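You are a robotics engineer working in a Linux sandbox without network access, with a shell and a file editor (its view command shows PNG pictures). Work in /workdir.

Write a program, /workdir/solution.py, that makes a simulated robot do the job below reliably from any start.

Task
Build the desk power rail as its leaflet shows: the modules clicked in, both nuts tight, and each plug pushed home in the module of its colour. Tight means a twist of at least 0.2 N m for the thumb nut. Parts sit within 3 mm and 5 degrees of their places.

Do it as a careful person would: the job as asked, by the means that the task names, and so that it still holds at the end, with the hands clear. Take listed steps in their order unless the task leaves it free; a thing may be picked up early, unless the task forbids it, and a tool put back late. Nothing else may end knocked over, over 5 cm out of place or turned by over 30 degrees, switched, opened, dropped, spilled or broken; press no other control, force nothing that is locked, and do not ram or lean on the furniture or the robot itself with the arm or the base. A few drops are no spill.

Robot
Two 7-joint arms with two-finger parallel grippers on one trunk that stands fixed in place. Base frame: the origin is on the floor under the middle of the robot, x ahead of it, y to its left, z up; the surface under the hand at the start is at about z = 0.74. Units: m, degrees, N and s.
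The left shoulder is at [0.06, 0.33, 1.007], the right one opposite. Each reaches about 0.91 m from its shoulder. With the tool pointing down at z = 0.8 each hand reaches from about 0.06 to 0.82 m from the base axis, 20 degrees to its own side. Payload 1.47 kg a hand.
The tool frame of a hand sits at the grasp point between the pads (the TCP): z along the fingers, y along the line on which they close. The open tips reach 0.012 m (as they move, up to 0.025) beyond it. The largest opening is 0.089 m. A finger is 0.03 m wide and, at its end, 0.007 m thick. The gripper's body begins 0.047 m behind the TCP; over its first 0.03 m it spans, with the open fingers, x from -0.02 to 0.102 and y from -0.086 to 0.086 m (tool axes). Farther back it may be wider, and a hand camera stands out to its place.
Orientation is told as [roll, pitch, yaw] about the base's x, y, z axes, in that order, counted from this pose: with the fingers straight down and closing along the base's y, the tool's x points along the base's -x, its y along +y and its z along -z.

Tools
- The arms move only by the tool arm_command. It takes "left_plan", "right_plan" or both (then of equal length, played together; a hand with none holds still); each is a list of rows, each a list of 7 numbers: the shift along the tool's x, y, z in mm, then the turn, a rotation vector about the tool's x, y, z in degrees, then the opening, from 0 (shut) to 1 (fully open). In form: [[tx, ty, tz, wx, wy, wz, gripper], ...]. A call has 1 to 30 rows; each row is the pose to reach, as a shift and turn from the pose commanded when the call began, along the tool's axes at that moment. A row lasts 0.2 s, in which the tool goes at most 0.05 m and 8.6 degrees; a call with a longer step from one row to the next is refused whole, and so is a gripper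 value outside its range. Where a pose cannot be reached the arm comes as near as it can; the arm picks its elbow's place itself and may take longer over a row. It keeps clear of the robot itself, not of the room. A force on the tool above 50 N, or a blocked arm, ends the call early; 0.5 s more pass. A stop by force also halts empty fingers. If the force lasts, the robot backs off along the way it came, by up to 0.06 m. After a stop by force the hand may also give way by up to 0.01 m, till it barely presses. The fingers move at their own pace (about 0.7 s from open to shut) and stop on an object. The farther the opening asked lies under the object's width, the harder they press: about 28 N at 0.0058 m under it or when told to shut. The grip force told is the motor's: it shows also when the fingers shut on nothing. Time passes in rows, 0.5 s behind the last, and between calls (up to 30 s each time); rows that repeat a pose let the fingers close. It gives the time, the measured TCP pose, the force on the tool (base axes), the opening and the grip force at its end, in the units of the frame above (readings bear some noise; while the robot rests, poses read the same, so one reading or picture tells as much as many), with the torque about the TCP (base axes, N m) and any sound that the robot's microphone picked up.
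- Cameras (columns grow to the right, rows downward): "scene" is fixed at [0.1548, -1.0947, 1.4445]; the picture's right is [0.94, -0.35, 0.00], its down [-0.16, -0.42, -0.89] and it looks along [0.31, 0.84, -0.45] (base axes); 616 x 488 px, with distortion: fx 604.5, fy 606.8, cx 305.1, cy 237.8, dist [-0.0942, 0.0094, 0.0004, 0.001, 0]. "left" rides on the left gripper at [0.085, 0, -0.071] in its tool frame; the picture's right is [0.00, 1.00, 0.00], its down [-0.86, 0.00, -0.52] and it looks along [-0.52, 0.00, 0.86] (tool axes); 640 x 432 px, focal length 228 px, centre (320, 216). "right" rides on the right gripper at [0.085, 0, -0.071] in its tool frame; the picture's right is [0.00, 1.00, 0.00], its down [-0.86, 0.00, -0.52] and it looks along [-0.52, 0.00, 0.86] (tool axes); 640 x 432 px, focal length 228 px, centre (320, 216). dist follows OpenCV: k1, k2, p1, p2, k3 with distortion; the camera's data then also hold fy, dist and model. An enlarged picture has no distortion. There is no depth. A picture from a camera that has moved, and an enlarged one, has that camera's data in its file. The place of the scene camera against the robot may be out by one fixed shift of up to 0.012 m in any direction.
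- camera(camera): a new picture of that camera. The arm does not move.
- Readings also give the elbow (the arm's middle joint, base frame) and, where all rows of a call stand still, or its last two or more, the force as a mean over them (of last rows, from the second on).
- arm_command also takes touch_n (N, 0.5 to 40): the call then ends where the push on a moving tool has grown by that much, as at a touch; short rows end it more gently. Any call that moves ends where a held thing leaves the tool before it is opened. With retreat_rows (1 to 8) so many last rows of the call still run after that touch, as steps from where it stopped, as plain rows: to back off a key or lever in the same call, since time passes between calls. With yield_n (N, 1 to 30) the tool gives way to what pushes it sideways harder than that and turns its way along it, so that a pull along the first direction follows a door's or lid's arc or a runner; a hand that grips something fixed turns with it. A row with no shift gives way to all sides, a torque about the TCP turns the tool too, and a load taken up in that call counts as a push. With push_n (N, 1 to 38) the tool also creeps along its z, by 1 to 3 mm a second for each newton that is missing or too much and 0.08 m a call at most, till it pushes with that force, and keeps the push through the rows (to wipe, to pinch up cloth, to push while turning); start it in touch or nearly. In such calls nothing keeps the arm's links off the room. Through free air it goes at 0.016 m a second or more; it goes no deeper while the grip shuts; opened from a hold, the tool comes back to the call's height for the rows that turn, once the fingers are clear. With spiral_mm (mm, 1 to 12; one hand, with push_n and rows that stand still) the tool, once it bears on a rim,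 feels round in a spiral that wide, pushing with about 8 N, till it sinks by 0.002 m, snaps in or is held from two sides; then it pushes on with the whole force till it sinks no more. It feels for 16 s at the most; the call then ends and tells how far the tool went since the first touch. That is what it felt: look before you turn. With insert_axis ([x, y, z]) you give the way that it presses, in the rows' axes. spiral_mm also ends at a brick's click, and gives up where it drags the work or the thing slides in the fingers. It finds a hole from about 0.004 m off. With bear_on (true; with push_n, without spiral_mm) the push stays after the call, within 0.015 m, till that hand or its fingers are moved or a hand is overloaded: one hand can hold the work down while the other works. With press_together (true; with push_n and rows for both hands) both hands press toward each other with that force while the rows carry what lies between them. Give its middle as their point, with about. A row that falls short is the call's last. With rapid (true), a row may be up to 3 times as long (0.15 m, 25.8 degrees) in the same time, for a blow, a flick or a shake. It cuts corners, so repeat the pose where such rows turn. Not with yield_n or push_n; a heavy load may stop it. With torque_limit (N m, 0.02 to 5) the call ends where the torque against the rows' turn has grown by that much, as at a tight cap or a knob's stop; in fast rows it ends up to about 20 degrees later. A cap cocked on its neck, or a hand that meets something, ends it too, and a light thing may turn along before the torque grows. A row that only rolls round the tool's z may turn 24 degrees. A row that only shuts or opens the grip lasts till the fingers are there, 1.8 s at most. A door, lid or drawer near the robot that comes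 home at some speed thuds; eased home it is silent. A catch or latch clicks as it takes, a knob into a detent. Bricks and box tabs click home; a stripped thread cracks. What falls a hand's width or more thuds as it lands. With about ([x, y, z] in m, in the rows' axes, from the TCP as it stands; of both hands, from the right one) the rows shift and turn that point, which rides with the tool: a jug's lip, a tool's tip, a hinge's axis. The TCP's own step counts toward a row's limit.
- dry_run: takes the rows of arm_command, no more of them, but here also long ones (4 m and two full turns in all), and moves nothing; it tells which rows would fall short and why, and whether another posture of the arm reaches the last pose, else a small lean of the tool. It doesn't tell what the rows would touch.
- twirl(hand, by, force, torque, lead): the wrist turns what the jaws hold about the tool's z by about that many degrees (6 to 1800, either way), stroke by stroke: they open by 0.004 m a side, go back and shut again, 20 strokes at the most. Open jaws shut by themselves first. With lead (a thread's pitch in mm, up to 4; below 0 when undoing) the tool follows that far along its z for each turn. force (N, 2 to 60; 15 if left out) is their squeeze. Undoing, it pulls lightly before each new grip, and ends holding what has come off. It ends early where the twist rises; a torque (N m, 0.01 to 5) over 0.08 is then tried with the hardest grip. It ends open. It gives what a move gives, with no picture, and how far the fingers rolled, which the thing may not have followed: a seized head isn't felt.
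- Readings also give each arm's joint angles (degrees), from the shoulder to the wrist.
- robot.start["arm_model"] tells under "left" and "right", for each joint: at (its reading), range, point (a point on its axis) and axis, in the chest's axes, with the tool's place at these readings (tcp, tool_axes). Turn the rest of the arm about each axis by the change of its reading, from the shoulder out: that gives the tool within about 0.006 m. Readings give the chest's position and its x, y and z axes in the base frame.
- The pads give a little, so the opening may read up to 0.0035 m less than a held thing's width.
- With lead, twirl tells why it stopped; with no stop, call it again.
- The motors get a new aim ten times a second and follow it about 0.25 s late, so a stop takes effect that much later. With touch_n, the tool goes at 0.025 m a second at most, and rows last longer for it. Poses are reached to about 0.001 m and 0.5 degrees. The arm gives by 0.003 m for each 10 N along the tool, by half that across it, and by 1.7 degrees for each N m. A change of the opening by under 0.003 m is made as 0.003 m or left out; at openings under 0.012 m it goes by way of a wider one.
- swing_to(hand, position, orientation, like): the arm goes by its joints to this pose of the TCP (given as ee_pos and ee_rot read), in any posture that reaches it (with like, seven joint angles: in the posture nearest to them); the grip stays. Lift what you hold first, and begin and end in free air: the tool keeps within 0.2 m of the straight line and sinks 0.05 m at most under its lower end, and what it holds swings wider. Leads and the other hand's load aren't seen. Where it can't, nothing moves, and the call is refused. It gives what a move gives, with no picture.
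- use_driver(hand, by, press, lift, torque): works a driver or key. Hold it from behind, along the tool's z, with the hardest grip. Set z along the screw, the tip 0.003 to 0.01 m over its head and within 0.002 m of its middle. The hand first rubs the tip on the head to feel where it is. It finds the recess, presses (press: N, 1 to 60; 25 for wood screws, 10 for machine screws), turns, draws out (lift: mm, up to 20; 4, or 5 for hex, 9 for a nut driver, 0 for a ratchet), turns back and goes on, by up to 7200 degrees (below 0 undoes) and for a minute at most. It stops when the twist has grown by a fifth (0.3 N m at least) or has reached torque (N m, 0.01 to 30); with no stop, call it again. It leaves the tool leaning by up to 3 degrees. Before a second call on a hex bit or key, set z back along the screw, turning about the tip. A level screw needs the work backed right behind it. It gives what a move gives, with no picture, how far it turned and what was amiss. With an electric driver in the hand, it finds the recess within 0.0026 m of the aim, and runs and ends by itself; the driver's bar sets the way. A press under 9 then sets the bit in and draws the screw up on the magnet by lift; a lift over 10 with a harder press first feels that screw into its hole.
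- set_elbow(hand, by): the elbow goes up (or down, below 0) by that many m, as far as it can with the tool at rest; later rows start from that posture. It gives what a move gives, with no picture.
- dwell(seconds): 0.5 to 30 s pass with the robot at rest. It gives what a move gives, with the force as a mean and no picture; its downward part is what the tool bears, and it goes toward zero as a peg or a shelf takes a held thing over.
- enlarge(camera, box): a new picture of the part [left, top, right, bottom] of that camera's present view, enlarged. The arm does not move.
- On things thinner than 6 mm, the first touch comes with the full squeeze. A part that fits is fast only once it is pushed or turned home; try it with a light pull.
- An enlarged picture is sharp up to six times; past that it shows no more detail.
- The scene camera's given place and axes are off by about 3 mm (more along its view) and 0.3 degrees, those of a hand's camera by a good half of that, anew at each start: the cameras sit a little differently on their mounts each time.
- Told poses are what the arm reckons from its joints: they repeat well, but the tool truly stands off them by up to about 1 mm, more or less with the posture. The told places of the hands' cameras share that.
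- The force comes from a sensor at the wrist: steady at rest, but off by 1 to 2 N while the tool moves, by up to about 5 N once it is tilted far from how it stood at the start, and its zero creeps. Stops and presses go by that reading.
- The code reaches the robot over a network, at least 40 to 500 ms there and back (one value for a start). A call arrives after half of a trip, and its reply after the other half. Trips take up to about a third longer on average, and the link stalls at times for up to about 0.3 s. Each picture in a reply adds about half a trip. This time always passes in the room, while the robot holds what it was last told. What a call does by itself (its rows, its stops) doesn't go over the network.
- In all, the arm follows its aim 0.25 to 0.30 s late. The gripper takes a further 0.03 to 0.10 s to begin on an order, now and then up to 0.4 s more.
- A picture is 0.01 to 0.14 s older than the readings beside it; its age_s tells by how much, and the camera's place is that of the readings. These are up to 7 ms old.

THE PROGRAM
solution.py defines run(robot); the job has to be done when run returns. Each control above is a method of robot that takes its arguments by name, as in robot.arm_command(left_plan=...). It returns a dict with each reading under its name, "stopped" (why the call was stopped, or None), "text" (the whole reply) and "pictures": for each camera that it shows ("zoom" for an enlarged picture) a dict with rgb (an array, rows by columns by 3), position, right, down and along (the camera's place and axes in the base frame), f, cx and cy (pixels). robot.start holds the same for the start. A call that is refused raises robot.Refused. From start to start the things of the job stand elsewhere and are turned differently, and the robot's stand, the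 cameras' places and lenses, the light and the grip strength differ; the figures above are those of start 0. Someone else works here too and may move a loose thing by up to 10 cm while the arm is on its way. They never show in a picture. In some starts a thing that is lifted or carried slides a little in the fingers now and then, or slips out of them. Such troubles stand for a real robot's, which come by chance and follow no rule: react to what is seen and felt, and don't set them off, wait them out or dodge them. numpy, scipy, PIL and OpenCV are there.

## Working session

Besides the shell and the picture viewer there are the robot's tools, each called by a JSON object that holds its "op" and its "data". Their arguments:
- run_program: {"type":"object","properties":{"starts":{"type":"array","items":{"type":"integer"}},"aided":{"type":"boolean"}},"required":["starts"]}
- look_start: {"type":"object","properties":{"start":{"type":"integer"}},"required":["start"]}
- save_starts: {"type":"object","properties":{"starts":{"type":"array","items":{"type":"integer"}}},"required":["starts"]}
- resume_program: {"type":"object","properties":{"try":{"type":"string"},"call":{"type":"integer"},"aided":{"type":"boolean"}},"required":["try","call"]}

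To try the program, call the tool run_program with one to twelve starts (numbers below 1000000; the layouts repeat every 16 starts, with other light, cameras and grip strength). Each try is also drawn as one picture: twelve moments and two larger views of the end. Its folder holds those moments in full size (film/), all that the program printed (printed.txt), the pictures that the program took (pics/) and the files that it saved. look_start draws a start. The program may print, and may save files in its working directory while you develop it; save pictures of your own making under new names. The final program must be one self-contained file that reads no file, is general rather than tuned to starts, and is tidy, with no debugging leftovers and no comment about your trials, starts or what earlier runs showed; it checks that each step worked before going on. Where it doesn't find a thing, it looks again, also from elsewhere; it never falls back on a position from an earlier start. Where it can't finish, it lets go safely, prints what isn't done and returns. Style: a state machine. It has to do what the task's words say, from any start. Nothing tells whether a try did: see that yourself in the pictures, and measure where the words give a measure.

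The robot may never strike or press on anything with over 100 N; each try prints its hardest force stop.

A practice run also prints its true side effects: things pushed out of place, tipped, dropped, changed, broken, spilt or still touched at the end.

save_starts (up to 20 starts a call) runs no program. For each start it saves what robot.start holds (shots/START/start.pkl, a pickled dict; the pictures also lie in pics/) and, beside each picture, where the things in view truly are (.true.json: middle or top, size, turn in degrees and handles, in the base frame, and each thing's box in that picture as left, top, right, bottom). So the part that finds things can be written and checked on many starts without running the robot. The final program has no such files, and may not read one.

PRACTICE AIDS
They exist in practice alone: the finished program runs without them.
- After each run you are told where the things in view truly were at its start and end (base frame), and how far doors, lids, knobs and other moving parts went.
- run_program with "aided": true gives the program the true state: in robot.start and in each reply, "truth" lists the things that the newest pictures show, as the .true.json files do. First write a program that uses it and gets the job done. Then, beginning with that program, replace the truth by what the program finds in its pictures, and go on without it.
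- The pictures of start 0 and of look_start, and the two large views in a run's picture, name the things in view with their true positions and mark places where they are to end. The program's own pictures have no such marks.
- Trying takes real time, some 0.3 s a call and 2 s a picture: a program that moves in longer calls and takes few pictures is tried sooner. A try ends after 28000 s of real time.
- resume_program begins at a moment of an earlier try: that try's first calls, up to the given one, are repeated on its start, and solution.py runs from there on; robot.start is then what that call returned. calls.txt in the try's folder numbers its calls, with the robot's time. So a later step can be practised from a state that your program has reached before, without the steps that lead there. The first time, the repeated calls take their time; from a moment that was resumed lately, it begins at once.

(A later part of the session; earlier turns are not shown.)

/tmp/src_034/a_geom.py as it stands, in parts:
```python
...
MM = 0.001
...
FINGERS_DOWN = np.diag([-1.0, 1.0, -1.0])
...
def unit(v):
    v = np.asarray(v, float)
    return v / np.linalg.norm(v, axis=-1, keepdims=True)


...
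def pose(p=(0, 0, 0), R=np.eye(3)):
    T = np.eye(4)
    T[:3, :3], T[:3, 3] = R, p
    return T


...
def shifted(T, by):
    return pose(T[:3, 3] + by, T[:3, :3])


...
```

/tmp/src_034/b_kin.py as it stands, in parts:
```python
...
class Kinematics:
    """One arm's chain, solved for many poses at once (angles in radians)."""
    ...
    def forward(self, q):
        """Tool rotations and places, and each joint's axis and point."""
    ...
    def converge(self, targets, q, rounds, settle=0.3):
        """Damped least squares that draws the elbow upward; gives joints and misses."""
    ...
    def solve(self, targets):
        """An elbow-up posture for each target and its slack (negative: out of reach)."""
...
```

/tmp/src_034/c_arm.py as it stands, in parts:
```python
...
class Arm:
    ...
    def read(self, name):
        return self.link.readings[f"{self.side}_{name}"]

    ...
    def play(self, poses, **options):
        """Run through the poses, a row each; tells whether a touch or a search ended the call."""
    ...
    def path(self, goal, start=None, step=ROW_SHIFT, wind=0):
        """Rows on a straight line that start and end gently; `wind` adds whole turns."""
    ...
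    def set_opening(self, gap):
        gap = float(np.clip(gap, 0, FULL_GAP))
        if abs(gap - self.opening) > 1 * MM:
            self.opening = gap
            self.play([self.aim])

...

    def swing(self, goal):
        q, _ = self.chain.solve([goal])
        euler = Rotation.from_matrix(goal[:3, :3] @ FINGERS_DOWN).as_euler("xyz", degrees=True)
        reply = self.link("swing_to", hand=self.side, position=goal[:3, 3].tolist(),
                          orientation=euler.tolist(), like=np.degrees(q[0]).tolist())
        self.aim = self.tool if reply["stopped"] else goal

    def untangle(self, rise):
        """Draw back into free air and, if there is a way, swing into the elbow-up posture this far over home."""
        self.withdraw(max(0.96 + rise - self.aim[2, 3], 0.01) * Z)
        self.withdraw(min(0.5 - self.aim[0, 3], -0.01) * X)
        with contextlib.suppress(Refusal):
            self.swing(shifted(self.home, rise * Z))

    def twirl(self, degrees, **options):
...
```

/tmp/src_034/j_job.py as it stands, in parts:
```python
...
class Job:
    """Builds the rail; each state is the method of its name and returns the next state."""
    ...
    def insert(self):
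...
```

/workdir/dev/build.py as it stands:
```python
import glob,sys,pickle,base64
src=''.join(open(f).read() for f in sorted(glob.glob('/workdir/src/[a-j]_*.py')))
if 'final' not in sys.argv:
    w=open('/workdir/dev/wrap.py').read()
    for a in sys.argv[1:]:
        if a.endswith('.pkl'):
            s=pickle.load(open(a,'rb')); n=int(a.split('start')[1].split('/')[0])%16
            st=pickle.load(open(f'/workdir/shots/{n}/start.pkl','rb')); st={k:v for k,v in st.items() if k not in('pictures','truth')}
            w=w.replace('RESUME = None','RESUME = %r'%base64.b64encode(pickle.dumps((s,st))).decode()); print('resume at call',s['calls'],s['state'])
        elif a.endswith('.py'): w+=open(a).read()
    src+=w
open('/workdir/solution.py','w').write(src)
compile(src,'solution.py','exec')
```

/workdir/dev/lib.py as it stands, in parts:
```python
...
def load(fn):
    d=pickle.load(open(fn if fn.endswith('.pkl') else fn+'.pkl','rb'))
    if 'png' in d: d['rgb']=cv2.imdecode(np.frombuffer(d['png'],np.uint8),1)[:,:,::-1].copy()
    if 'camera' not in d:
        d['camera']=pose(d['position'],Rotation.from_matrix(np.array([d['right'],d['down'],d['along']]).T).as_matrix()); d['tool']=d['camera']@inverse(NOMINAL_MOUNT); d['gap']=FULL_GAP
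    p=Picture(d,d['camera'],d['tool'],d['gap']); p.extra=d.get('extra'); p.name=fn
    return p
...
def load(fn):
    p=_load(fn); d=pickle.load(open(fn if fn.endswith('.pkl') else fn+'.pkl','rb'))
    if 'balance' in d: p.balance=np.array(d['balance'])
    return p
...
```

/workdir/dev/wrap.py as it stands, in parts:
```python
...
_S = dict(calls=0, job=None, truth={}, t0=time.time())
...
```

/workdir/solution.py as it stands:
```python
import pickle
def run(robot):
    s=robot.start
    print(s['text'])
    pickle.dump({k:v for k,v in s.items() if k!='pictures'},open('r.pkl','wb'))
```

{"op": "resume_program", "data": {"try": "035_start255", "call": 118}}

```text
start 255: the program ran to its end; ended at 289 s after 0 calls; force stops 0; side effects: pr switch is still touched; picture: runs/036_start255/film.png
truly, at the start (base frame, m): end block middle [0.741, -0.015, 0.769], turned -158.0 degrees; end block middle [0.746, 0.053, 0.769], turned 53.0 degrees; rail fascia middle [0.625, 0.065, 0.763], turned -90.0 degrees; switch module middle [0.614, 0.492, 0.764], turned -89.0 degrees; white socket module middle [0.474, 0.431, 0.772], turned 161.0 degrees; white socket module middle [0.515, 0.347, 0.772], turned -92.0 degrees; red socket module middle [0.691, 0.141, 0.772], turned 98.0 degrees; blank module middle [0.428, -0.242, 0.751], turned -33.0 degrees; usb module middle [0.6, -0.245, 0.772], turned -90.0 degrees; phone module middle [0.765, -0.307, 0.769], turned -73.0 degrees; network module middle [0.53, -0.22, 0.769], turned 143.0 degrees; audio module middle [0.657, -0.225, 0.769], turned 18.0 degrees; video module middle [0.51, -0.3, 0.772], turned -90.0 degrees; thumb nut middle [0.585, -0.302, 0.765], turned -130.0 degrees; thumb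 nut middle [0.667, -0.304, 0.765], turned -51.0 degrees; red charger middle [0.71, 0.365, 0.787], turned -90.0 degrees
truly, at the end (base frame, m): end block middle [0.741, -0.015, 0.769], turned -158.0 degrees; rail fascia middle [0.625, 0.065, 0.763], turned -90.0 degrees; switch module middle [0.5, 0.202, 0.989], turned -90.0 degrees; white socket module middle [0.474, 0.431, 0.772], turned 161.0 degrees; white socket module middle [0.515, 0.347, 0.772], turned -92.0 degrees; red socket module middle [0.691, 0.141, 0.772], turned 98.0 degrees; blank module middle [0.428, -0.242, 0.751], turned -33.0 degrees; usb module middle [0.6, -0.245, 0.772], turned -90.0 degrees; phone module middle [0.765, -0.307, 0.769], turned -73.0 degrees; network module middle [0.53, -0.22, 0.769], turned 143.0 degrees; audio module middle [0.657, -0.225, 0.769], turned 18.0 degrees; video module middle [0.51, -0.3, 0.772], turned -90.0 degrees; thumb nut middle [0.585, -0.302, 0.765], turned -130.0 degrees; thumb nut middle [0.667, -0.304, 0.765], turned -51.0 degrees; red charger middle [0.71, 0.365, 0.787], turned -90.0 degrees; orange usb stick middle [0.71, 0.305, 0.786], turned -90.0 degrees
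time: 288.5
left_ee_pos: [0.5, 0.1963, 1.0196]
left_ee_rot: [0.1, -0.1, 89.8]
left_contact_force: [-0.1, 0.1, -0.7]
left_moment: [-0.02, 0.0, -0.01]
left_finger_gap: 0.0387
left_gripper_force: 15.7
left_joint angles: [-74.8, 24.1, 103.5, 111.0, -24.1, 76.3, -54.1]
left_elbow: [0.1381, 0.421, 1.28]
right_ee_pos: [0.3602, -0.4198, 0.9995]
right_ee_rot: [0.1, 0.1, 179.7]
right_contact_force: [-0.2, -0.5, 0.3]
right_moment: [0.08, -0.03, 0.0]
right_finger_gap: 0.0888
right_gripper_force: 0.0
right_joint angles: [-21.6, -32.5, 4.1, 141.1, 2.3, 71.2, -18.6]
right_elbow: [-0.0441, -0.2851, 1.282]
left joints allow a turn about the tool's z of: [150.0, -240.0]
chest position: [0.0, 0.0001, 1.0069]
chest axes: [[1.0, 0.0, 0.0], [0.0, 1.0, 0.0], [0.0, 0.0, 1.0]]
```

View /workdir/view/sheet.png

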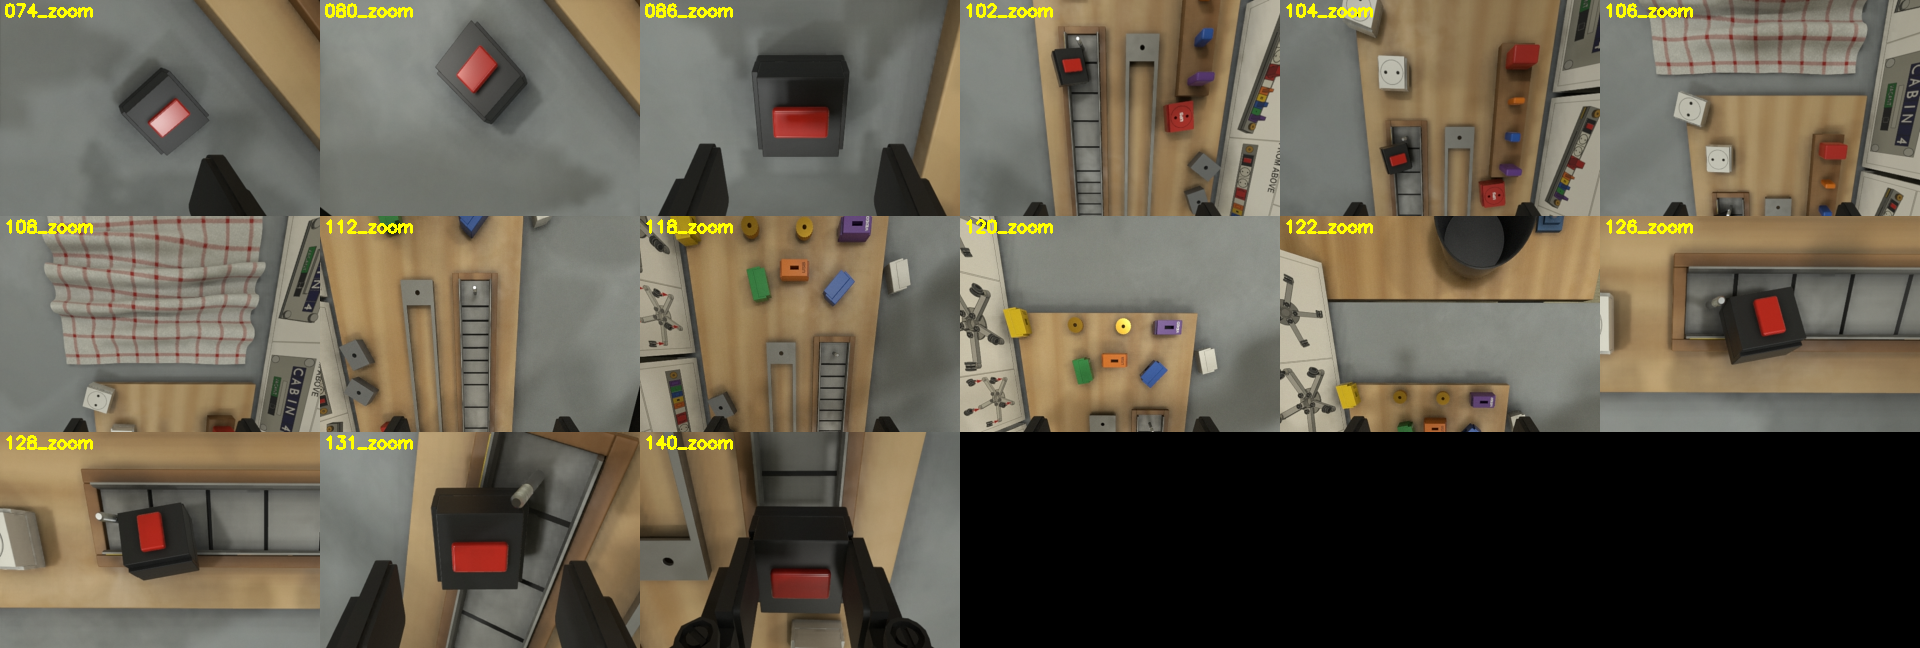

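```bash
cd /workdir && cat src/f_kit.py; cat > /tmp/x_sw3.py <<'E'

def run(robot):
    st = pickle.loads(base64.b64decode(FIRST))
    robot.start.update({k: v for k, v in st.items() if k not in robot.start})
    job = _S['job'] = Job(robot)
    arm = job.arms[0]; arm.opening = 36 * MM
    def sw(name, goal, like=True):
        k = {}
        if like is True: k['like'] = np.degrees(arm.chain.solve([goal])[0][0]).tolist()
        e = Rotation.from_matrix(goal[:3, :3] @ FINGERS_DOWN).as_euler('xyz', degrees=True)
        try: r = job.link('swing_to', hand=arm.side, position=goal[:3, 3].tolist(), orientation=e.tolist(), **k)
        except Setback as x: print(name, x); return False
        arm.aim = arm.tool if r['stopped'] else goal
        print(name, 'ok', np.degrees(arm.joints))
        return True
    print(arm.awry, np.degrees(arm.chain.solve([arm.aim])[0]))
    sw('home', arm.home)
    r = job.link('set_elbow', hand='left', by=0.2); print(r['text'])
    print(arm.awry)
    sw('home', arm.home)
E
python3 - <<'E'
import pickle,base64
st=pickle.load(open('/workdir/shots/15/start.pkl','rb')); st={k:v for k,v in st.items() if k not in('pictures','truth')}
open('/workdir/dev/x_first.py','w').write('\nimport base64\nFIRST=%r\n'%base64.b64encode(pickle.dumps(st)).decode())
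E
cp /tmp/x_sw3.py dev/x_sw3.py; python3 dev/build.py dev/x_first.py dev/x_sw3.py
```

```text
# ------------------------------------------------------ the kit and its bench
# Sizes are in mm. The rail's frame lies on the board under the rail's middle, with x
# leading away from the mains end and y toward the leaflet. A part's frame lies under
# its middle and has the rail's axes once the part is in its place.

RAIL_GUESS = pose([0.55, 0, 0.758], turn(Z, -90))
TABLE, FLOOR, STUD_X, STUD_TOP = -18.0, 5.0, 181.0, 43.0
MODULE_HEIGHT, BLOCK_HEIGHT, PLATE, HOLDER_TOP, HOLDER_Y = 28.0, 22.0, 3.0, 20.0, 180.0
RIDGES = (-161, -115, -69, -23, 23, 46, 69, 92, 115, 138, 161)

RAIL = Shape(
    boxes=[box(400, (s * 23, s * 26)[::s], (0, 13.4)) for s in (-1, 1)]
    + [box(400, (s * 24.5, s * 26)[::s], (0, 15.8)) for s in (-1, 1)],
    drums=[box((s * STUD_X - 3, s * STUD_X + 3), 6, (FLOOR, STUD_TOP - 1)) for s in (-1, 1)],
    marks=[crosswise([x + s * 1.77 for x in RIDGES for s in (-1, 1)], 21, FLOOR),
           *(lengthwise(196, y, z) for y, z in ((23, FLOOR), (23, 13.4), (24.5, 15.8), (26, 15.8))),
           *(ring(s * STUD_X, 0, STUD_TOP, 4, 12) for s in (-1, 1))],
    bare=True)

NESTED_RAIL = Shape(
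    boxes=[*RAIL.boxes, *(box(420, (s * 26.4, s * 37)[::s], (0, 7.4)) for s in (-1, 1)),
           *(box((s * 200.7, s * 210.2)[::s], 74, (0, 7.4)) for s in (-1, 1))],
    drums=RAIL.drums,
    marks=[RAIL.marks, crosswise([-210.2, -200.7, 200.7, 210.2], 22, 7.4), lengthwise(196, 37, 7.4)],
    bare=True)

FASCIA_ENDS = Shape(
    boxes=[box(400, (s * 20.4, s * 26)[::s], (8, 11)) for s in (-1, 1)]
    + [box(400, (s * 23, s * 26)[::s], (0, 8)) for s in (-1, 1)]
    + [box((s * 162, s * 200)[::s], 52, (8, 11)) for s in (-1, 1)],
    marks=[crosswise([-200, 200], 24, 11, 1.5 * MM), crosswise([-162, 162], 19, 11, 1.5 * MM),
           *(ring(s * STUD_X, 0, 11, 8) for s in (-1, 1))],
    bare=True)

FASCIA = Shape(
    boxes=FASCIA_ENDS.boxes,
    marks=[lengthwise(198, 26, 11), lengthwise(198, 26, 0), lengthwise(160, 20.4, 11), FASCIA_ENDS.marks],
    bare=True)

BLOCK = Shape([box(33.5, 44.5, (2.2, BLOCK_HEIGHT)), box(30, 41, (0, 2.2))],
              marks=[ring(0, 0, z, 7.6) for z in (0, BLOCK_HEIGHT)])
NUT = Shape(drums=[box(25.2, 25.2, (5, 15)), box(14, 14, (0, 5))], marks=[ring(0, 0, z, 6.5) for z in (0, 15)])


def module(width, marks=(), extra=()):
    return Shape([box(width - 0.8, 44.8, (0.1, 21.6)), box(width, 39.3, (9.3, MODULE_HEIGHT)), *extra], marks=marks)


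def port(x, y):
    return module(22.2, [frame(x, y, MODULE_HEIGHT)])


def plug(x, y, height, rounding, pin):
    return Shape([box(x, y, (0, height)), pin], rounding=rounding * MM)


SOCKET = module(44.9, [ring(0, 0, MODULE_HEIGHT, 34.6, 40), *(ring(0, y, MODULE_HEIGHT, 5.4, 10) for y in (-9.5, 9.5))])
SWITCH = module(44.9, extra=[box(15.4, 25.4, (MODULE_HEIGHT, 31.6))])
JACK = module(22.2, [ring(0, 0, MODULE_HEIGHT, 4, 10)])
CHARGER = Shape([box(24, 35.9, (0, 34.1))], [box(4, (y - 2, y + 2), (-16, 0)) for y in (-9.5, 9.5)], rounding=3.3 * MM)
USB_STICK = plug(8.9, 17.6, 27.3, 2.5, box(4.5, 12, (-10, 0)))
TESTER = plug(13.3, 15.4, 29.1, 1.9, box(8, 11.6, (-12, 0)))
VIDEO_STICK = plug(11.5, 25.5, 40.6, 2.7, box(4.5, 14, (-8.5, 0)))

# Each colour's line from glare to shade, as log ratios of red to green and green to blue against a neutral grey.
COLOURS = {"red": ((0.5, 0), (1.2, 0.1), (1.5, 0.5)), "orange": ((0.47, 0.34), (0.59, 0.7), (0.71, 1.5), (0.7, 2.4)),
           "yellow": ((0.12, 0.55), (0.18, 0.9), (0.2, 2.4)),
           "gold": ((-0.01, 0.25), (0.06, 0.55), (0.31, 1.15), (0.33, 2.4)),
           "green": ((-0.28, 0.27), (-1.2, 0.95)), "blue": ((-0.12, -0.34), (-0.3, -0.52), (-1.1, -0.8)),
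           "purple": ((0.19, -0.32), (0.3, -0.55), (0.8, -0.9))}
WOOD_LIKE = ("orange", "yellow", "gold")


class Part:
    """One loose thing of the kit: what it is, where it belongs and where it was last seen."""

    def __init__(self, name, kind, colour, shape, x, z, label=None, stand=None):
        self.name, self.kind, self.colour, self.shape = name, kind, colour, shape
        self.seat = pose(np.array([x, 0, z]) * MM)
        self.label, self.stand, self.looks = label, stand, (shape, colour)
        self.pose = self.last_seen = None
        self.sure_of_way = self.delivered = self.fast = self.placed = False

    @property
    def middle(self):
        return apply(self.pose, self.shape.middle)

    def forget(self):
        if self.pose is not None:
            self.last_seen, self.pose = self.middle, None


def leaflet_parts():
    """The parts in the order of the leaflet's steps."""
    top = FLOOR + MODULE_HEIGHT
    plate = FLOOR + BLOCK_HEIGHT + PLATE
    return [
        Part("switch module", "module", "black", SWITCH, -138, FLOOR),
        Part("first white socket module", "module", "white", SOCKET, -92, FLOOR),
        Part("second white socket module", "module", "white", SOCKET, -46, FLOOR),
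        Part("red socket module", "module", "red", SOCKET, 0, FLOOR, label="middle"),
        Part("blank module", "module", "white", module(22.2), 34.5, FLOOR),
        Part("usb module", "module", "orange", port(5.8, 13.3), 57.5, FLOOR, label="end"),
        Part("phone module", "module", "yellow", port(7.8, 10.4), 80.5, FLOOR, label="end"),
        Part("network module", "module", "blue", port(9.2, 12.9), 103.5, FLOOR, label="end"),
        Part("audio module", "module", "green", JACK, 126.5, FLOOR, label="end"),
        Part("video module", "module", "purple", port(5.8, 15.3), 149.5, FLOOR, label="end"),
        Part("first end block", "block", "grey", BLOCK, -STUD_X, FLOOR),
        Part("second end block", "block", "grey", BLOCK, STUD_X, FLOOR),
        Part("fascia", "fascia", "grey", FASCIA, 0, plate - 11),
        Part("first thumb nut", "nut", "gold", NUT, -STUD_X, plate),
        Part("second thumb nut", "nut", "gold", NUT, STUD_X, plate),
        Part("red charger", "plug", "red", CHARGER, 0, top, stand=-300),
        Part("usb stick", "plug", "orange", USB_STICK, 57.5, top, stand=-240),
        Part("network tester", "plug", "blue", TESTER, 103.5, top, stand=-185),
        Part("video stick", "plug", "purple", VIDEO_STICK, 149.5, top, stand=-130),
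    ]


BOARD = Shape([box((-386, 390), (-76, 243), (-60, 0))], bare=True)
HOLDER = Shape([box((-325, -110), (155, 205), (0, HOLDER_TOP))])
CHANNEL = Shape([*NESTED_RAIL.boxes, box(400, 46, (0, FLOOR))], RAIL.drums, bare=True)
CLOTH = Shape([box((-800, -412), (-140, 235), (-60, TABLE + 4))], bare=True)
FURNITURE = Shape([box((-800, 540), (-335, 258), (-80, TABLE)), box((560, 900), (-230, 300), (-80, 130))], bare=True)
LEAFLET = Shape([box(1400, (0, 420), (-40, 0))], bare=True)
LEAFLET_FOOT = pose(np.array([0, 256, TABLE]) * MM, turn(X, 60))
SEARCH_AREA = box((-560, 545), (-320, 256), 2000)


def tip_depth(gap):
    """How far the finger tips reach beyond the TCP at this opening."""
    return np.sqrt(0.055 ** 2 - (0.035465 - (FULL_GAP - gap) / 2) ** 2) - 0.030039


def finger_boxes(gap, opening=None):
    """Pad, finger and two links on each side, over all gaps from `gap` up to `opening`."""
    opening = gap if opening is None else opening
    inner, outer, tip, back = gap / MM / 2, opening / MM / 2, tip_depth(gap) / MM - 1, tip_depth(opening) / MM - 1
    sizes = [(32.6, 0, 6.5, -38, 0), (17, 6, 12, -42, -7.5), (26, 0, 30, -70, -42), (26, 30, 48, -90, -53)]
    return np.array([box(x, (s * (inner + y0), s * (outer + y1))[::s], (back + z0, tip + z1))
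                     for x, y0, y1, z0, z1 in sizes for s in (-1, 1)])


HAND_BOXES = np.array([box((-23, 29), 104, (-85, -47)), box(76, 104, (-160, -85)), box((-58, -30), 38, (-124, -82)),
                       box((73, 109), 50, (-102, -66)), box((30, 85), 30, (-130, -90)), box(100, 100, (-280, -160))])


def finger_shape(gap):
    return Shape([*finger_boxes(gap), box((-23, 29), 104, (-70, -47))], bare=True)


FINGER_TIPS = Shape([box(1, 1, (-60, -59))], bare=True, marks=[
    stroke(np.array(a) * [MM, s * MM, MM], np.array(b) * [MM, s * MM, MM], spacing * MM) for s in (-1, 1)
    for a, b, spacing in (((16.3, 50.8, -2), (16.3, 50.8, 8), 0.5), ((15.3, 47.2, 10.6), (15.3, 49.8, 10.6), 0.15),
                          ((-11, 44.4, 11), (11, 44.4, 11), 1.0), ((-15, 44.4, -8), (-15, 44.4, 7), 0.8))])
```

{"op": "resume_program", "data": {"try": "035_start255", "call": 118}}

```text
start 255: the program ran to its end; ended at 294 s after 3 calls; force stops 0; side effects: pr switch is still touched; picture: runs/037_start255/film.png
truly, at the start (base frame, m): end block middle [0.741, -0.015, 0.769], turned -158.0 degrees; end block middle [0.746, 0.053, 0.769], turned 53.0 degrees; rail fascia middle [0.625, 0.065, 0.763], turned -90.0 degrees; switch module middle [0.614, 0.492, 0.764], turned -89.0 degrees; white socket module middle [0.474, 0.431, 0.772], turned 161.0 degrees; white socket module middle [0.515, 0.347, 0.772], turned -92.0 degrees; red socket module middle [0.691, 0.141, 0.772], turned 98.0 degrees; blank module middle [0.428, -0.242, 0.751], turned -33.0 degrees; usb module middle [0.6, -0.245, 0.772], turned -90.0 degrees; phone module middle [0.765, -0.307, 0.769], turned -73.0 degrees; network module middle [0.53, -0.22, 0.769],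 turned 143.0 degrees; audio module middle [0.657, -0.225, 0.769], turned 18.0 degrees; video module middle [0.51, -0.3, 0.772], turned -90.0 degrees; thumb nut middle [0.585, -0.302, 0.765], turned -130.0 degrees; thumb nut middle [0.667, -0.304, 0.765], turned -51.0 degrees; red charger middle [0.71, 0.365, 0.787], turned -90.0 degrees
truly, at the end (base frame, m): end block middle [0.741, -0.015, 0.769], turned -158.0 degrees; end block middle [0.746, 0.053, 0.769], turned 53.0 degrees; rail fascia middle [0.625, 0.065, 0.763], turned -90.0 degrees; switch module middle [0.354, 0.42, 0.969], turned 0.0 degrees; white socket module middle [0.474, 0.431, 0.772], turned 161.0 degrees; white socket module middle [0.515, 0.347, 0.772], turned -92.0 degrees; red socket module middle [0.691, 0.141, 0.772], turned 98.0 degrees; blank module middle [0.428, -0.242, 0.751], turned -33.0 degrees; usb module middle [0.6, -0.245, 0.772], turned -90.0 degrees; phone module middle [0.765, -0.307, 0.769], turned -73.0 degrees; network module middle [0.53, -0.22, 0.769], turned 143.0 degrees; audio module middle [0.657, -0.225, 0.769], turned 18.0 degrees; video module middle [0.51, -0.3, 0.772], turned -90.0 degrees; thumb nut middle [0.585, -0.302, 0.765], turned -130.0 degrees; thumb nut middle [0.667, -0.304, 0.765], turned -51.0 degrees; red charger middle [0.71, 0.365, 0.787], turned -90.0 degrees
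True [[ 16.9  -3.4  -0.  112.   -0.1  71.5 -73.2]]
home ok [-16.4 -32.4  -0.2 140.9  -0.2  71.4 -16.8]
time: 292.9
left_ee_pos: [0.3601, 0.4201, 1.0]
left_ee_rot: [-0.1, 0.0, 179.7]
left_contact_force: [0.0, 0.1, -0.7]
left_moment: [-0.01, 0.0, -0.01]
left_finger_gap: 0.0387
left_gripper_force: 16.3
left_joint angles: [-16.5, -32.3, -0.1, 140.9, -0.2, 71.4, -16.8]
left_elbow: [-0.0469, 0.298, 1.2829]
left hand out of reach, approached as far as the arm can: row 1
right_ee_pos: [0.3602, -0.4197, 0.9996]
right_ee_rot: [0.1, 0.1, 179.7]
right_contact_force: [-0.2, -0.2, 0.0]
right_moment: [0.05, -0.02, -0.01]
right_finger_gap: 0.0888
right_gripper_force: 0.0
right_joint angles: [-21.6, -32.5, 4.1, 141.1, 2.3, 71.2, -18.6]
right_elbow: [-0.0441, -0.2851, 1.282]
chest position: [0.0, 0.0001, 1.0069]
chest axes: [[1.0, 0.0, 0.0], [0.0, 1.0, 0.0], [0.0, 0.0, 1.0]]
False
home ok [-16.5 -32.3  -0.1 140.9  -0.2  71.4 -16.8]
```

{"op": "resume_program", "data": {"try": "035_start255", "call": 117}}

```text
start 255: the program ran to its end; ended at 288 s after 3 calls; force stops 0; side effects: pr switch is still touched; picture: runs/038_start255/film.png
truly, at the start (base frame, m): end block middle [0.741, -0.015, 0.769], turned -158.0 degrees; end block middle [0.746, 0.053, 0.769], turned 53.0 degrees; rail fascia middle [0.625, 0.065, 0.763], turned -90.0 degrees; switch module middle [0.614, 0.492, 0.764], turned -89.0 degrees; white socket module middle [0.474, 0.431, 0.772], turned 161.0 degrees; white socket module middle [0.515, 0.347, 0.772], turned -92.0 degrees; red socket module middle [0.691, 0.141, 0.772], turned 98.0 degrees; blank module middle [0.428, -0.242, 0.751], turned -33.0 degrees; usb module middle [0.6, -0.245, 0.772], turned -90.0 degrees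; phone module middle [0.765, -0.307, 0.769], turned -73.0 degrees; network module middle [0.53, -0.22, 0.769], turned 143.0 degrees; audio module middle [0.657, -0.225, 0.769], turned 18.0 degrees; video module middle [0.51, -0.3, 0.772], turned -90.0 degrees; thumb nut middle [0.585, -0.302, 0.765], turned -130.0 degrees; thumb nut middle [0.667, -0.304, 0.765], turned -51.0 degrees; red charger middle [0.71, 0.365, 0.787], turned -90.0 degrees
truly, at the end (base frame, m): end block middle [0.741, -0.015, 0.769], turned -158.0 degrees; rail fascia middle [0.625, 0.065, 0.763], turned -90.0 degrees; switch module middle [0.499, 0.203, 0.929], turned -90.0 degrees; white socket module middle [0.474, 0.431, 0.772], turned 161.0 degrees; white socket module middle [0.515, 0.347, 0.772], turned -92.0 degrees; red socket module middle [0.691, 0.141, 0.772], turned 98.0 degrees; blank module middle [0.428, -0.242, 0.751], turned -33.0 degrees; usb module middle [0.6, -0.245, 0.772], turned -90.0 degrees; phone module middle [0.765, -0.307, 0.769], turned -73.0 degrees; network module middle [0.53, -0.22, 0.769], turned 143.0 degrees; audio module middle [0.657, -0.225, 0.769], turned 18.0 degrees; video module middle [0.51, -0.3, 0.772], turned -90.0 degrees; thumb nut middle [0.585, -0.302, 0.765], turned -130.0 degrees; thumb nut middle [0.667, -0.304, 0.765], turned -51.0 degrees; red charger middle [0.71, 0.365, 0.787], turned -90.0 degrees; orange usb stick middle [0.71, 0.305, 0.786], turned -90.0 degrees
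True [[ 17.   -1.3  -0.  119.7  -0.1  61.7 -73.2]]
home swing_to was refused: it found no way there; nothing moved
time: 287.8
left_ee_pos: [0.5001, 0.1965, 0.9595]
left_ee_rot: [0.0, -0.1, 89.8]
left_contact_force: [0.0, 0.0, -0.5]
left_moment: [-0.02, -0.01, -0.01]
left_finger_gap: 0.0387
left_gripper_force: 15.6
left_joint angles: [-76.4, 12.9, 97.6, 119.3, -14.4, 63.2, -62.1]
left_elbow: [0.1239, 0.3741, 1.294]
left hand out of reach, approached as far as the arm can: row 1
right_ee_pos: [0.3603, -0.4198, 0.9995]
right_ee_rot: [0.1, 0.1, 179.7]
right_contact_force: [0.0, -0.5, 0.1]
right_moment: [0.08, 0.0, -0.01]
right_finger_gap: 0.0888
right_gripper_force: 0.1
right_joint angles: [-21.6, -32.5, 4.1, 141.0, 2.3, 71.2, -18.6]
right_elbow: [-0.0441, -0.2851, 1.282]
chest position: [0.0, 0.0001, 1.0069]
chest axes: [[1.0, 0.0, 0.0], [0.0, 1.0, 0.0], [0.0, 0.0, 1.0]]
True
home swing_to was refused: it found no way there; nothing moved
```

{"op": "resume_program", "data": {"try": "035_start255", "call": 135}}

```text
start 255: the program ran to its end; ended at 313 s after 3 calls; force stops 0; side effects: pr switch is still touched; picture: runs/039_start255/film.png
truly, at the start (base frame, m): end block middle [0.741, -0.015, 0.769], turned -158.0 degrees; end block middle [0.746, 0.053, 0.769], turned 53.0 degrees; rail fascia middle [0.625, 0.065, 0.763], turned -90.0 degrees; switch module middle [0.614, 0.492, 0.764], turned -89.0 degrees; white socket module middle [0.474, 0.431, 0.772], turned 161.0 degrees; white socket module middle [0.515, 0.347, 0.772], turned -92.0 degrees; red socket module middle [0.691, 0.141, 0.772], turned 98.0 degrees; blank module middle [0.428, -0.242, 0.751], turned -33.0 degrees; usb module middle [0.6, -0.245,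 0.772], turned -90.0 degrees; phone module middle [0.765, -0.307, 0.769], turned -73.0 degrees; network module middle [0.53, -0.22, 0.769], turned 143.0 degrees; audio module middle [0.657, -0.225, 0.769], turned 18.0 degrees; video module middle [0.51, -0.3, 0.772], turned -90.0 degrees; thumb nut middle [0.585, -0.302, 0.765], turned -130.0 degrees; thumb nut middle [0.667, -0.304, 0.765], turned -51.0 degrees; red charger middle [0.71, 0.365, 0.787], turned -90.0 degrees
truly, at the end (base frame, m): end block middle [0.741, -0.015, 0.769], turned -158.0 degrees; end block middle [0.746, 0.053, 0.769], turned 53.0 degrees; rail fascia middle [0.625, 0.065, 0.763], turned -90.0 degrees; switch module middle [0.409, 0.202, 1.119], turned -90.0 degrees; white socket module middle [0.474, 0.431, 0.772], turned 161.0 degrees; white socket module middle [0.515, 0.347, 0.772], turned -92.0 degrees; red socket module middle [0.691, 0.141, 0.772], turned 98.0 degrees; blank module middle [0.428, -0.242, 0.751], turned -33.0 degrees; usb module middle [0.6, -0.245, 0.772], turned -90.0 degrees; phone module middle [0.765, -0.307, 0.769], turned -73.0 degrees; network module middle [0.53, -0.22, 0.769], turned 143.0 degrees; audio module middle [0.657, -0.225, 0.769], turned 18.0 degrees; video module middle [0.51, -0.3, 0.772], turned -90.0 degrees; thumb nut middle [0.585, -0.302, 0.765], turned -130.0 degrees; thumb nut middle [0.667, -0.304, 0.765], turned -51.0 degrees; red charger middle [0.71, 0.365, 0.787], turned -90.0 degrees
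True [[ 20.9 -17.6  -0.  104.6  -0.1  93.1 -69.3]]
home swing_to was refused: it found no way there; nothing moved
time: 313.2
left_ee_pos: [0.4098, 0.1961, 1.1494]
left_ee_rot: [0.0, -0.1, 89.8]
left_contact_force: [0.2, 0.2, -0.6]
left_moment: [-0.06, 0.04, -0.01]
left_finger_gap: 0.0387
left_gripper_force: 16.1
left_joint angles: [-126.4, 20.2, 154.9, 104.7, -8.5, 93.7, -60.8]
left_elbow: [0.0441, 0.389, 1.2981]
left hand out of reach, approached as far as the arm can: row 1
right_ee_pos: [0.3602, -0.4199, 0.9995]
right_ee_rot: [0.1, 0.1, 179.7]
right_contact_force: [-0.4, -0.4, 0.4]
right_moment: [0.07, -0.05, -0.01]
right_finger_gap: 0.0888
right_gripper_force: 0.1
right_joint angles: [-21.6, -32.4, 4.1, 141.0, 2.3, 71.2, -18.6]
right_elbow: [-0.0441, -0.2851, 1.282]
chest position: [0.0, 0.0001, 1.0069]
chest axes: [[1.0, 0.0, 0.0], [0.0, 1.0, 0.0], [0.0, 0.0, 1.0]]
True
home swing_to was refused: it found no way there; nothing moved
```

```bash
cd /workdir && python3 dev/build.py final && cat > /tmp/t80.py <<'E'
import sys,pickle; sys.path.insert(0,'/workdir')
from solution import *
st=pickle.load(open('/workdir/shots/15/start.pkl','rb'))
chest=pose(st["chest position"], np.array(st["chest axes"]).T)
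K=Kinematics(st['arm_model']['left'],chest)
print(np.degrees(K.low),np.degrees(K.high), K.points, K.axes)
np.set_printoptions(precision=3,suppress=True,linewidth=200)
g=[-16.4,-32.4,-0.2,140.9,-0.2,71.4,-16.8]
for name,a in (('ok',[-74.8,24.1,103.5,111.0,-24.1,76.3,-54.1]),('no',[-76.4,12.9,97.6,119.3,-14.4,63.2,-62.1]),('no',[-126.4,20.2,154.9,104.7,-8.5,93.7,-60.8])):
    q=np.radians(np.linspace(a,g,11)); R,t,ax,p=K.forward(q)
    d=unit(t[-1]-t[0]); off=np.linalg.norm(np.cross(t-t[0],d),axis=1)
    print(name,'sink',min(t[0,2],t[-1,2])-t[:,2].min(),'off',off.max()); print(t.T)
E
python3 /tmp/t80.py; grep -l "ALT" runs/0{29,30,31,32}*/log.txt 2>/dev/null | head; grep -h "ALT\|HOME" runs/0{29,30,31,32}*/log.txt | head -60 | tr '\n' ';'
```

```text
[-175. -116. -175.   -3. -175.  -95. -175.] [175. 118. 175. 181. 175. 178. 175.] [[ 0.059868    0.330124    1.0069    ]
 [ 0.059868    0.330124    1.0069    ]
 [-0.02836872  0.42188872  1.2708    ]
 [ 0.01154164  0.39600468  1.2931    ]
 [ 0.29752028  0.19951904  1.3469    ]
 [ 0.29752028  0.19951904  1.3469    ]
 [ 0.35903792  0.15544364  1.2497    ]] [[ 0.          0.         -1.        ]
 [ 0.72054423  0.69340898  0.        ]
 [ 0.30123227 -0.31298686 -0.90072101]
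 [ 0.57555202  0.81279796 -0.08999641]
 [-0.8106574   0.58159352  0.06770206]
 [ 0.58295423  0.81250425  0.00109996]
 [ 0.00200111 -0.00279918  0.99999408]]
ok sink 0.08035842326187237 off 0.09151942493836808
[[0.5   0.488 0.475 0.461 0.447 0.433 0.419 0.404 0.389 0.374 0.36 ]
 [0.197 0.218 0.247 0.279 0.311 0.341 0.367 0.388 0.404 0.415 0.42 ]
 [1.02  0.972 0.941 0.924 0.92  0.927 0.94  0.957 0.974 0.989 1.001]]
no sink 0.04948785470621675 off 0.07000204784051331
[[0.5   0.488 0.476 0.463 0.45  0.437 0.422 0.407 0.391 0.375 0.36 ]
 [0.197 0.229 0.263 0.296 0.326 0.353 0.376 0.394 0.407 0.416 0.42 ]
 [0.96  0.931 0.915 0.91  0.915 0.927 0.943 0.961 0.977 0.991 1.001]]
no sink 0.06572059770369454 off 0.12713482171831245
[[0.41  0.426 0.429 0.425 0.417 0.408 0.4   0.391 0.381 0.37  0.36 ]
 [0.197 0.211 0.23  0.256 0.287 0.32  0.351 0.377 0.397 0.412 0.42 ]
 [1.15  1.081 1.02  0.973 0.945 0.935 0.94  0.955 0.974 0.991 1.001]]
HOME at once;HOME at once;HOME at once;HOME at once;HOME at once;HOME at once;
```

```bash
cd /workdir && grep -n "Dropped\|gripping()" src/*.py && cat src/a_geom.py | sed -n 1,102p | grep -n "^def \|^[A-Z]" && grep -n "def held_pose" -A22 src/*.py && python3 - <<'E'
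import re
def sub(f,a,b):
    s=open(f).read(); assert s.count(a)==1,(f,a,s.count(a)); open(f,'w').write(s.replace(a,b))
c='src/c_arm.py'; j='src/j_job.py'
sub(c,'''    def swing(self, goal):
        q, _ = self.chain.solve([goal])
        euler = Rotation.from_matrix(goal[:3, :3] @ FINGERS_DOWN).as_euler("xyz", degrees=True)
        reply = self.link("swing_to", hand=self.side, position=goal[:3, 3].tolist(),
                          orientation=euler.tolist(), like=np.degrees(q[0]).tolist())
        self.aim = self.tool if reply["stopped"] else goal
''','''    def swing(self, goal, stages=1):
        """Go by the joints into the elbow-up posture at a pose, in stages that end on the straight line to it."""
        postures = np.linspace(self.joints, self.chain.solve([goal])[0][0], stages + 1)[1:]
        places = np.linspace(self.aim[:3, 3], goal[:3, 3], stages + 1)[1:-1]
        halts = np.array([*map(pose, places, self.chain.forward(postures)[0]), goal])
        for T, q in zip(halts, self.chain.converge(halts, postures, 8, settle=0)[0]):
            euler = Rotation.from_matrix(T[:3, :3] @ FINGERS_DOWN).as_euler("xyz", degrees=True)
            reply = self.link("swing_to", hand=self.side, position=T[:3, 3].tolist(),
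                              orientation=euler.tolist(), like=np.degrees(q).tolist())
            self.aim = self.tool if reply["stopped"] else T
            if reply["stopped"]:
                break
''')
sub(c,'''        with contextlib.suppress(Refusal):
            self.swing(shifted(self.home, rise * Z))
''','''        for stages in (1, 4):
            with contextlib.suppress(Refusal):
                self.swing(shifted(self.home, rise * Z), stages)
                break
''')
E
cat > dev/x_sw4.py <<'E'

def run(robot):
    st = pickle.loads(base64.b64decode(FIRST))
    robot.start.update({k: v for k, v in st.items() if k not in robot.start})
    job = _S['job'] = Job(robot)
    arm = job.arms[0]; arm.opening = 36 * MM
    try: arm.swing(arm.home, 4)
    except Setback as e: print(e)
    print(arm.awry, np.degrees(arm.joints))
    arm = job.arms[1]
    for g in (58, 36.8, 14, 25, 17.2, 5.3, 20, 3.5, 20, 0.9, 20, 0):
        arm.set_opening(g * MM); a = arm.gap / MM, arm.read('gripper_force'); arm.play([arm.aim])
        print(g, np.round(a, 1), round(arm.gap / MM, 1), arm.read('gripper_force'))
E
python3 dev/build.py dev/x_first.py dev/x_sw4.py
```

```text
src/c_arm.py:15:class Dropped(Setback):
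src/c_arm.py:119:                raise Dropped("the part slipped from the fingers")
src/j_job.py:128:        if not self.gripping():
src/j_job.py:129:            raise Dropped("the part slipped from the fingers")
src/j_job.py:344:        if not self.gripping():
src/j_job.py:364:        if not self.gripping():
src/j_job.py:365:            raise Dropped("the part slipped from the fingers")
src/j_job.py:471:        if arm.holding and not self.gripping():
3:The order is the leaflet's: ten modules, two end blocks, the fascia, two thumb nuts and four plugs.
4:Things are found by fitting models of their edges to the hand cameras' pictures. The state machine
9:Poses are 4 x 4 matrices in the base frame; units are m, degrees and N unless marked otherwise.
24:MM = 0.001
25:X, Y, Z = np.eye(3)
26:HANDS = ("left", "right")
27:FINGERS_DOWN = np.diag([-1.0, 1.0, -1.0])
28:HALF_TURN = np.diag([-1.0, -1.0, 1.0, 1.0])
34:def unit(v):
39:def turn(axis, degrees):
43:def rotvec(R):
48:def angle(a, b):
53:def align(a, b):
61:def pose(p=(0, 0, 0), R=np.eye(3)):
67:def inverse(T):
71:def apply(T, points):
75:def shifted(T, by):
79:def apart(A, B):
85:def blend(A, B, share):
91:def heading(T):
95:def hand_down(yaw, lean=0.0):
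100:def way_out(tool):
src/g_sight.py:317:def held_pose(part, hold, picture):
src/g_sight.py-318-    """Fit a part between the fingers, where it may have slid down or turned; gives (score, pose).
src/g_sight.py-319-
src/g_sight.py-320-    A part with round edges shows little of how it is turned, so it is trusted more to have stayed as it was.
src/g_sight.py-321-    """
src/g_sight.py-322-    shape, closing, down = part.shape, picture.tool[:3, 1], -way_out(picture.tool)
src/g_sight.py-323-    axes, trust = np.column_stack([np.cross(closing, down), closing, down]), 3.0 if shape.rounding else 1.0
src/g_sight.py-324-    leeway = np.array([0.01 if part.kind == "fascia" else 1, 0.4, 1, 0.5, 1.5 / trust, 0.5])
src/g_sight.py-325-
src/g_sight.py-326-    def fingers(_):
src/g_sight.py-327-        return [(picture.fingers, picture.tool, (1.0 if shape.rounding else -0.3) * MM)]
src/g_sight.py-328-
src/g_sight.py-329-    T, score = fit(shape, picture.tool @ inverse(hold), [picture], NEAR, leeway, fingers, axes)
src/g_sight.py-330-    found = [(score * (1.1 + 0.07 * trust), T)]
src/g_sight.py-331-    for slide, spin in itertools.product((0, 4, 8), (0, -12, 12)):
src/g_sight.py-332-        R = turn(closing, spin * min(1.0, 0.03 / shape.radius))
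src/g_sight.py-333-        start = pose(picture.tool[:3, 3] + slide * MM * down, R @ picture.tool[:3, :3]) @ inverse(hold)
src/g_sight.py-334-        T, _ = fit(shape, start, [picture], WIDE, leeway * [4 / trust, 1, 6, 1, 6 / trust, 1], fingers, axes)
src/g_sight.py-335-        T, score = fit(shape, T, [picture], FINE, leeway * [2 / trust, 0.5, 2, 0.6, 2, 0.6], fingers, axes)
src/g_sight.py-336-        found.append((score / (1 + 0.005 * abs(spin) * trust), T))
src/g_sight.py-337-    return max(found, key=first)
src/g_sight.py-338-
src/g_sight.py-339-
```

{"op": "resume_program", "data": {"try": "035_start255", "call": 135}}

```text
start 255: the program ran to its end; ended at 337 s after 26 calls; force stops 0; side effects: pr switch is still touched; picture: runs/040_start255/film.png
truly, at the start (base frame, m): end block middle [0.741, -0.015, 0.769], turned -158.0 degrees; end block middle [0.746, 0.053, 0.769], turned 53.0 degrees; rail fascia middle [0.625, 0.065, 0.763], turned -90.0 degrees; switch module middle [0.614, 0.492, 0.764], turned -89.0 degrees; white socket module middle [0.474, 0.431, 0.772], turned 161.0 degrees; white socket module middle [0.515, 0.347, 0.772], turned -92.0 degrees; red socket module middle [0.691, 0.141, 0.772], turned 98.0 degrees; blank module middle [0.428, -0.242, 0.751], turned -33.0 degrees; usb module middle [0.6, -0.245, 0.772], turned -90.0 degrees; phone module middle [0.765, -0.307, 0.769], turned -73.0 degrees; network module middle [0.53, -0.22, 0.769], turned 143.0 degrees; audio module middle [0.657, -0.225, 0.769], turned 18.0 degrees; video module middle [0.51, -0.3, 0.772], turned -90.0 degrees; thumb nut middle [0.585, -0.302, 0.765], turned -130.0 degrees; thumb nut middle [0.667, -0.304, 0.765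], turned -51.0 degrees; red charger middle [0.71, 0.365, 0.787], turned -90.0 degrees
truly, at the end (base frame, m): end block middle [0.741, -0.015, 0.769], turned -158.0 degrees; end block middle [0.746, 0.053, 0.769], turned 53.0 degrees; rail fascia middle [0.625, 0.065, 0.763], turned -90.0 degrees; switch module middle [0.387, 0.265, 1.086], turned -75.0 degrees; white socket module middle [0.474, 0.431, 0.772], turned 161.0 degrees; white socket module middle [0.515, 0.347, 0.772], turned -92.0 degrees; red socket module middle [0.691, 0.141, 0.772], turned 98.0 degrees; blank module middle [0.428, -0.242, 0.751], turned -33.0 degrees; usb module middle [0.6, -0.245, 0.772], turned -90.0 degrees; phone module middle [0.765, -0.307, 0.769], turned -73.0 degrees; network module middle [0.53, -0.22, 0.769], turned 143.0 degrees; audio module middle [0.657, -0.225, 0.769], turned 18.0 degrees; video module middle [0.51, -0.3, 0.772], turned -90.0 degrees; thumb nut middle [0.585, -0.302, 0.765], turned -130.0 degrees; thumb nut middle [0.667, -0.304, 0.765], turned -51.0 degrees; red charger middle [0.71, 0.365, 0.787], turned -90.0 degrees
swing_to was refused: it found no way there; nothing moved
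True [-84.9  20.4 117.4  98.6 -19.5 112.6 -40. ]
58 [57.9  0. ] 57.9 0.0
36.8 [36.8  0.2] 36.8 0.0
14 [14.1  0.1] 14.1 0.0
25 [24.8  0. ] 24.8 0.1
17.2 [16.8  0.1] 16.8 0.2
5.3 [6.1 0.1] 6.1 0.0
20 [20.   0.1] 20.0 0.2
3.5 [4. 0.] 4.0 0.1
20 [20.  0.] 20.0 0.1
0.9 [ 0.  22.3] 0.0 22.3
20 [20.  0.] 20.0 0.1
0 [ 0.  22.8] 0.0 23.2
```

```bash
cd /workdir && head -8 runs/040_start255/log.txt
```

```text
    #1 t313 l swi0  [ 397.7  252.1 1112.4] [13.1, -17.4, 104.5] F [0.1, 0.0, -0.4] gap 38.7 J [-85, 20, 117, 99, -20, 113, -40] 
    #3 t314 r arm1  [ 360.2 -419.9  999.6] [0.1, 0.1, -179.8] F [0.1, -0.4, 0.3] gap 57.9 J [-22, -32, 4, 141, 2, 71, -19] 
    #4 t315 r arm1  [ 360.2 -419.9  999.6] [0.1, 0.1, -179.8] F [0.0, -0.3, 0.3] gap 57.9 J [-22, -32, 4, 141, 2, 71, -19] 
    #5 t316 r arm1  [ 360.2 -419.9  999.6] [0.1, 0.1, -179.8] F [0.0, -0.2, 0.3] gap 36.8 J [-22, -32, 4, 141, 2, 71, -19] 
    #6 t317 r arm1  [ 360.2 -419.9  999.6] [0.1, 0.1, -179.8] F [-0.1, -0.3, 0.4] gap 36.8 J [-22, -32, 4, 141, 2, 71, -19] 
    #7 t318 r arm1  [ 360.2 -419.9  999.6] [0.1, 0.1, -179.8] F [0.1, -0.2, 0.4] gap 14.1 J [-22, -32, 4, 141, 2, 71, -19] 
    #8 t319 r arm1  [ 360.2 -419.9  999.6] [0.1, 0.1, -179.8] F [0.1, -0.3, 0.4] gap 14.1 J [-22, -32, 4, 141, 2, 71, -19] 
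    #9 t320 r arm1  [ 360.2 -419.9  999.6] [0.1, 0.1, -179.8] F [-0.1, -0.4, 0.5] gap 24.8 J [-22, -32, 4, 141, 2, 71, -19] 
```

```bash
cd /workdir && cat > dev/x_sw4.py <<'E'

def run(robot):
    st = pickle.loads(base64.b64decode(FIRST))
    robot.start.update({k: v for k, v in st.items() if k not in robot.start})
    job = _S['job'] = Job(robot)
    arm = job.arms[0]; arm.opening = 36 * MM
    def sw(T, q):
        e = Rotation.from_matrix(T[:3, :3] @ FINGERS_DOWN).as_euler('xyz', degrees=True)
        try: r = job.link('swing_to', hand=arm.side, position=T[:3, 3].tolist(), orientation=e.tolist(), **({} if q is None else dict(like=np.degrees(q).tolist())))
        except Setback as x: return 'REFUSED'
        arm.aim = T
        return np.round(np.degrees(arm.joints)).astype(int).tolist()
    T0, q0 = arm.aim, arm.joints
    goal = arm.home
    for stages in (12,):
        postures = np.linspace(q0, arm.chain.solve([goal])[0][0], stages + 1)[1:]
        places = np.linspace(T0[:3, 3], goal[:3, 3], stages + 1)[1:-1]
        halts = np.array([*map(pose, places, arm.chain.forward(postures)[0]), goal])
        qs, miss = arm.chain.converge(halts, postures, 8, settle=0)
        for T, q, m in zip(halts, qs, miss):
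            t = arm.chain.forward(np.linspace(arm.joints, q, 11))[1]
            print(np.round(np.degrees(q)).astype(int).tolist(), 'miss %.1f sink %.0f' % (m / MM, (min(t[0, 2], t[-1, 2]) - t[:, 2].min()) / MM), sw(T, q), sw(T, q))
E
python3 dev/build.py dev/x_first.py dev/x_sw4.py
```

```text
(no output)
```

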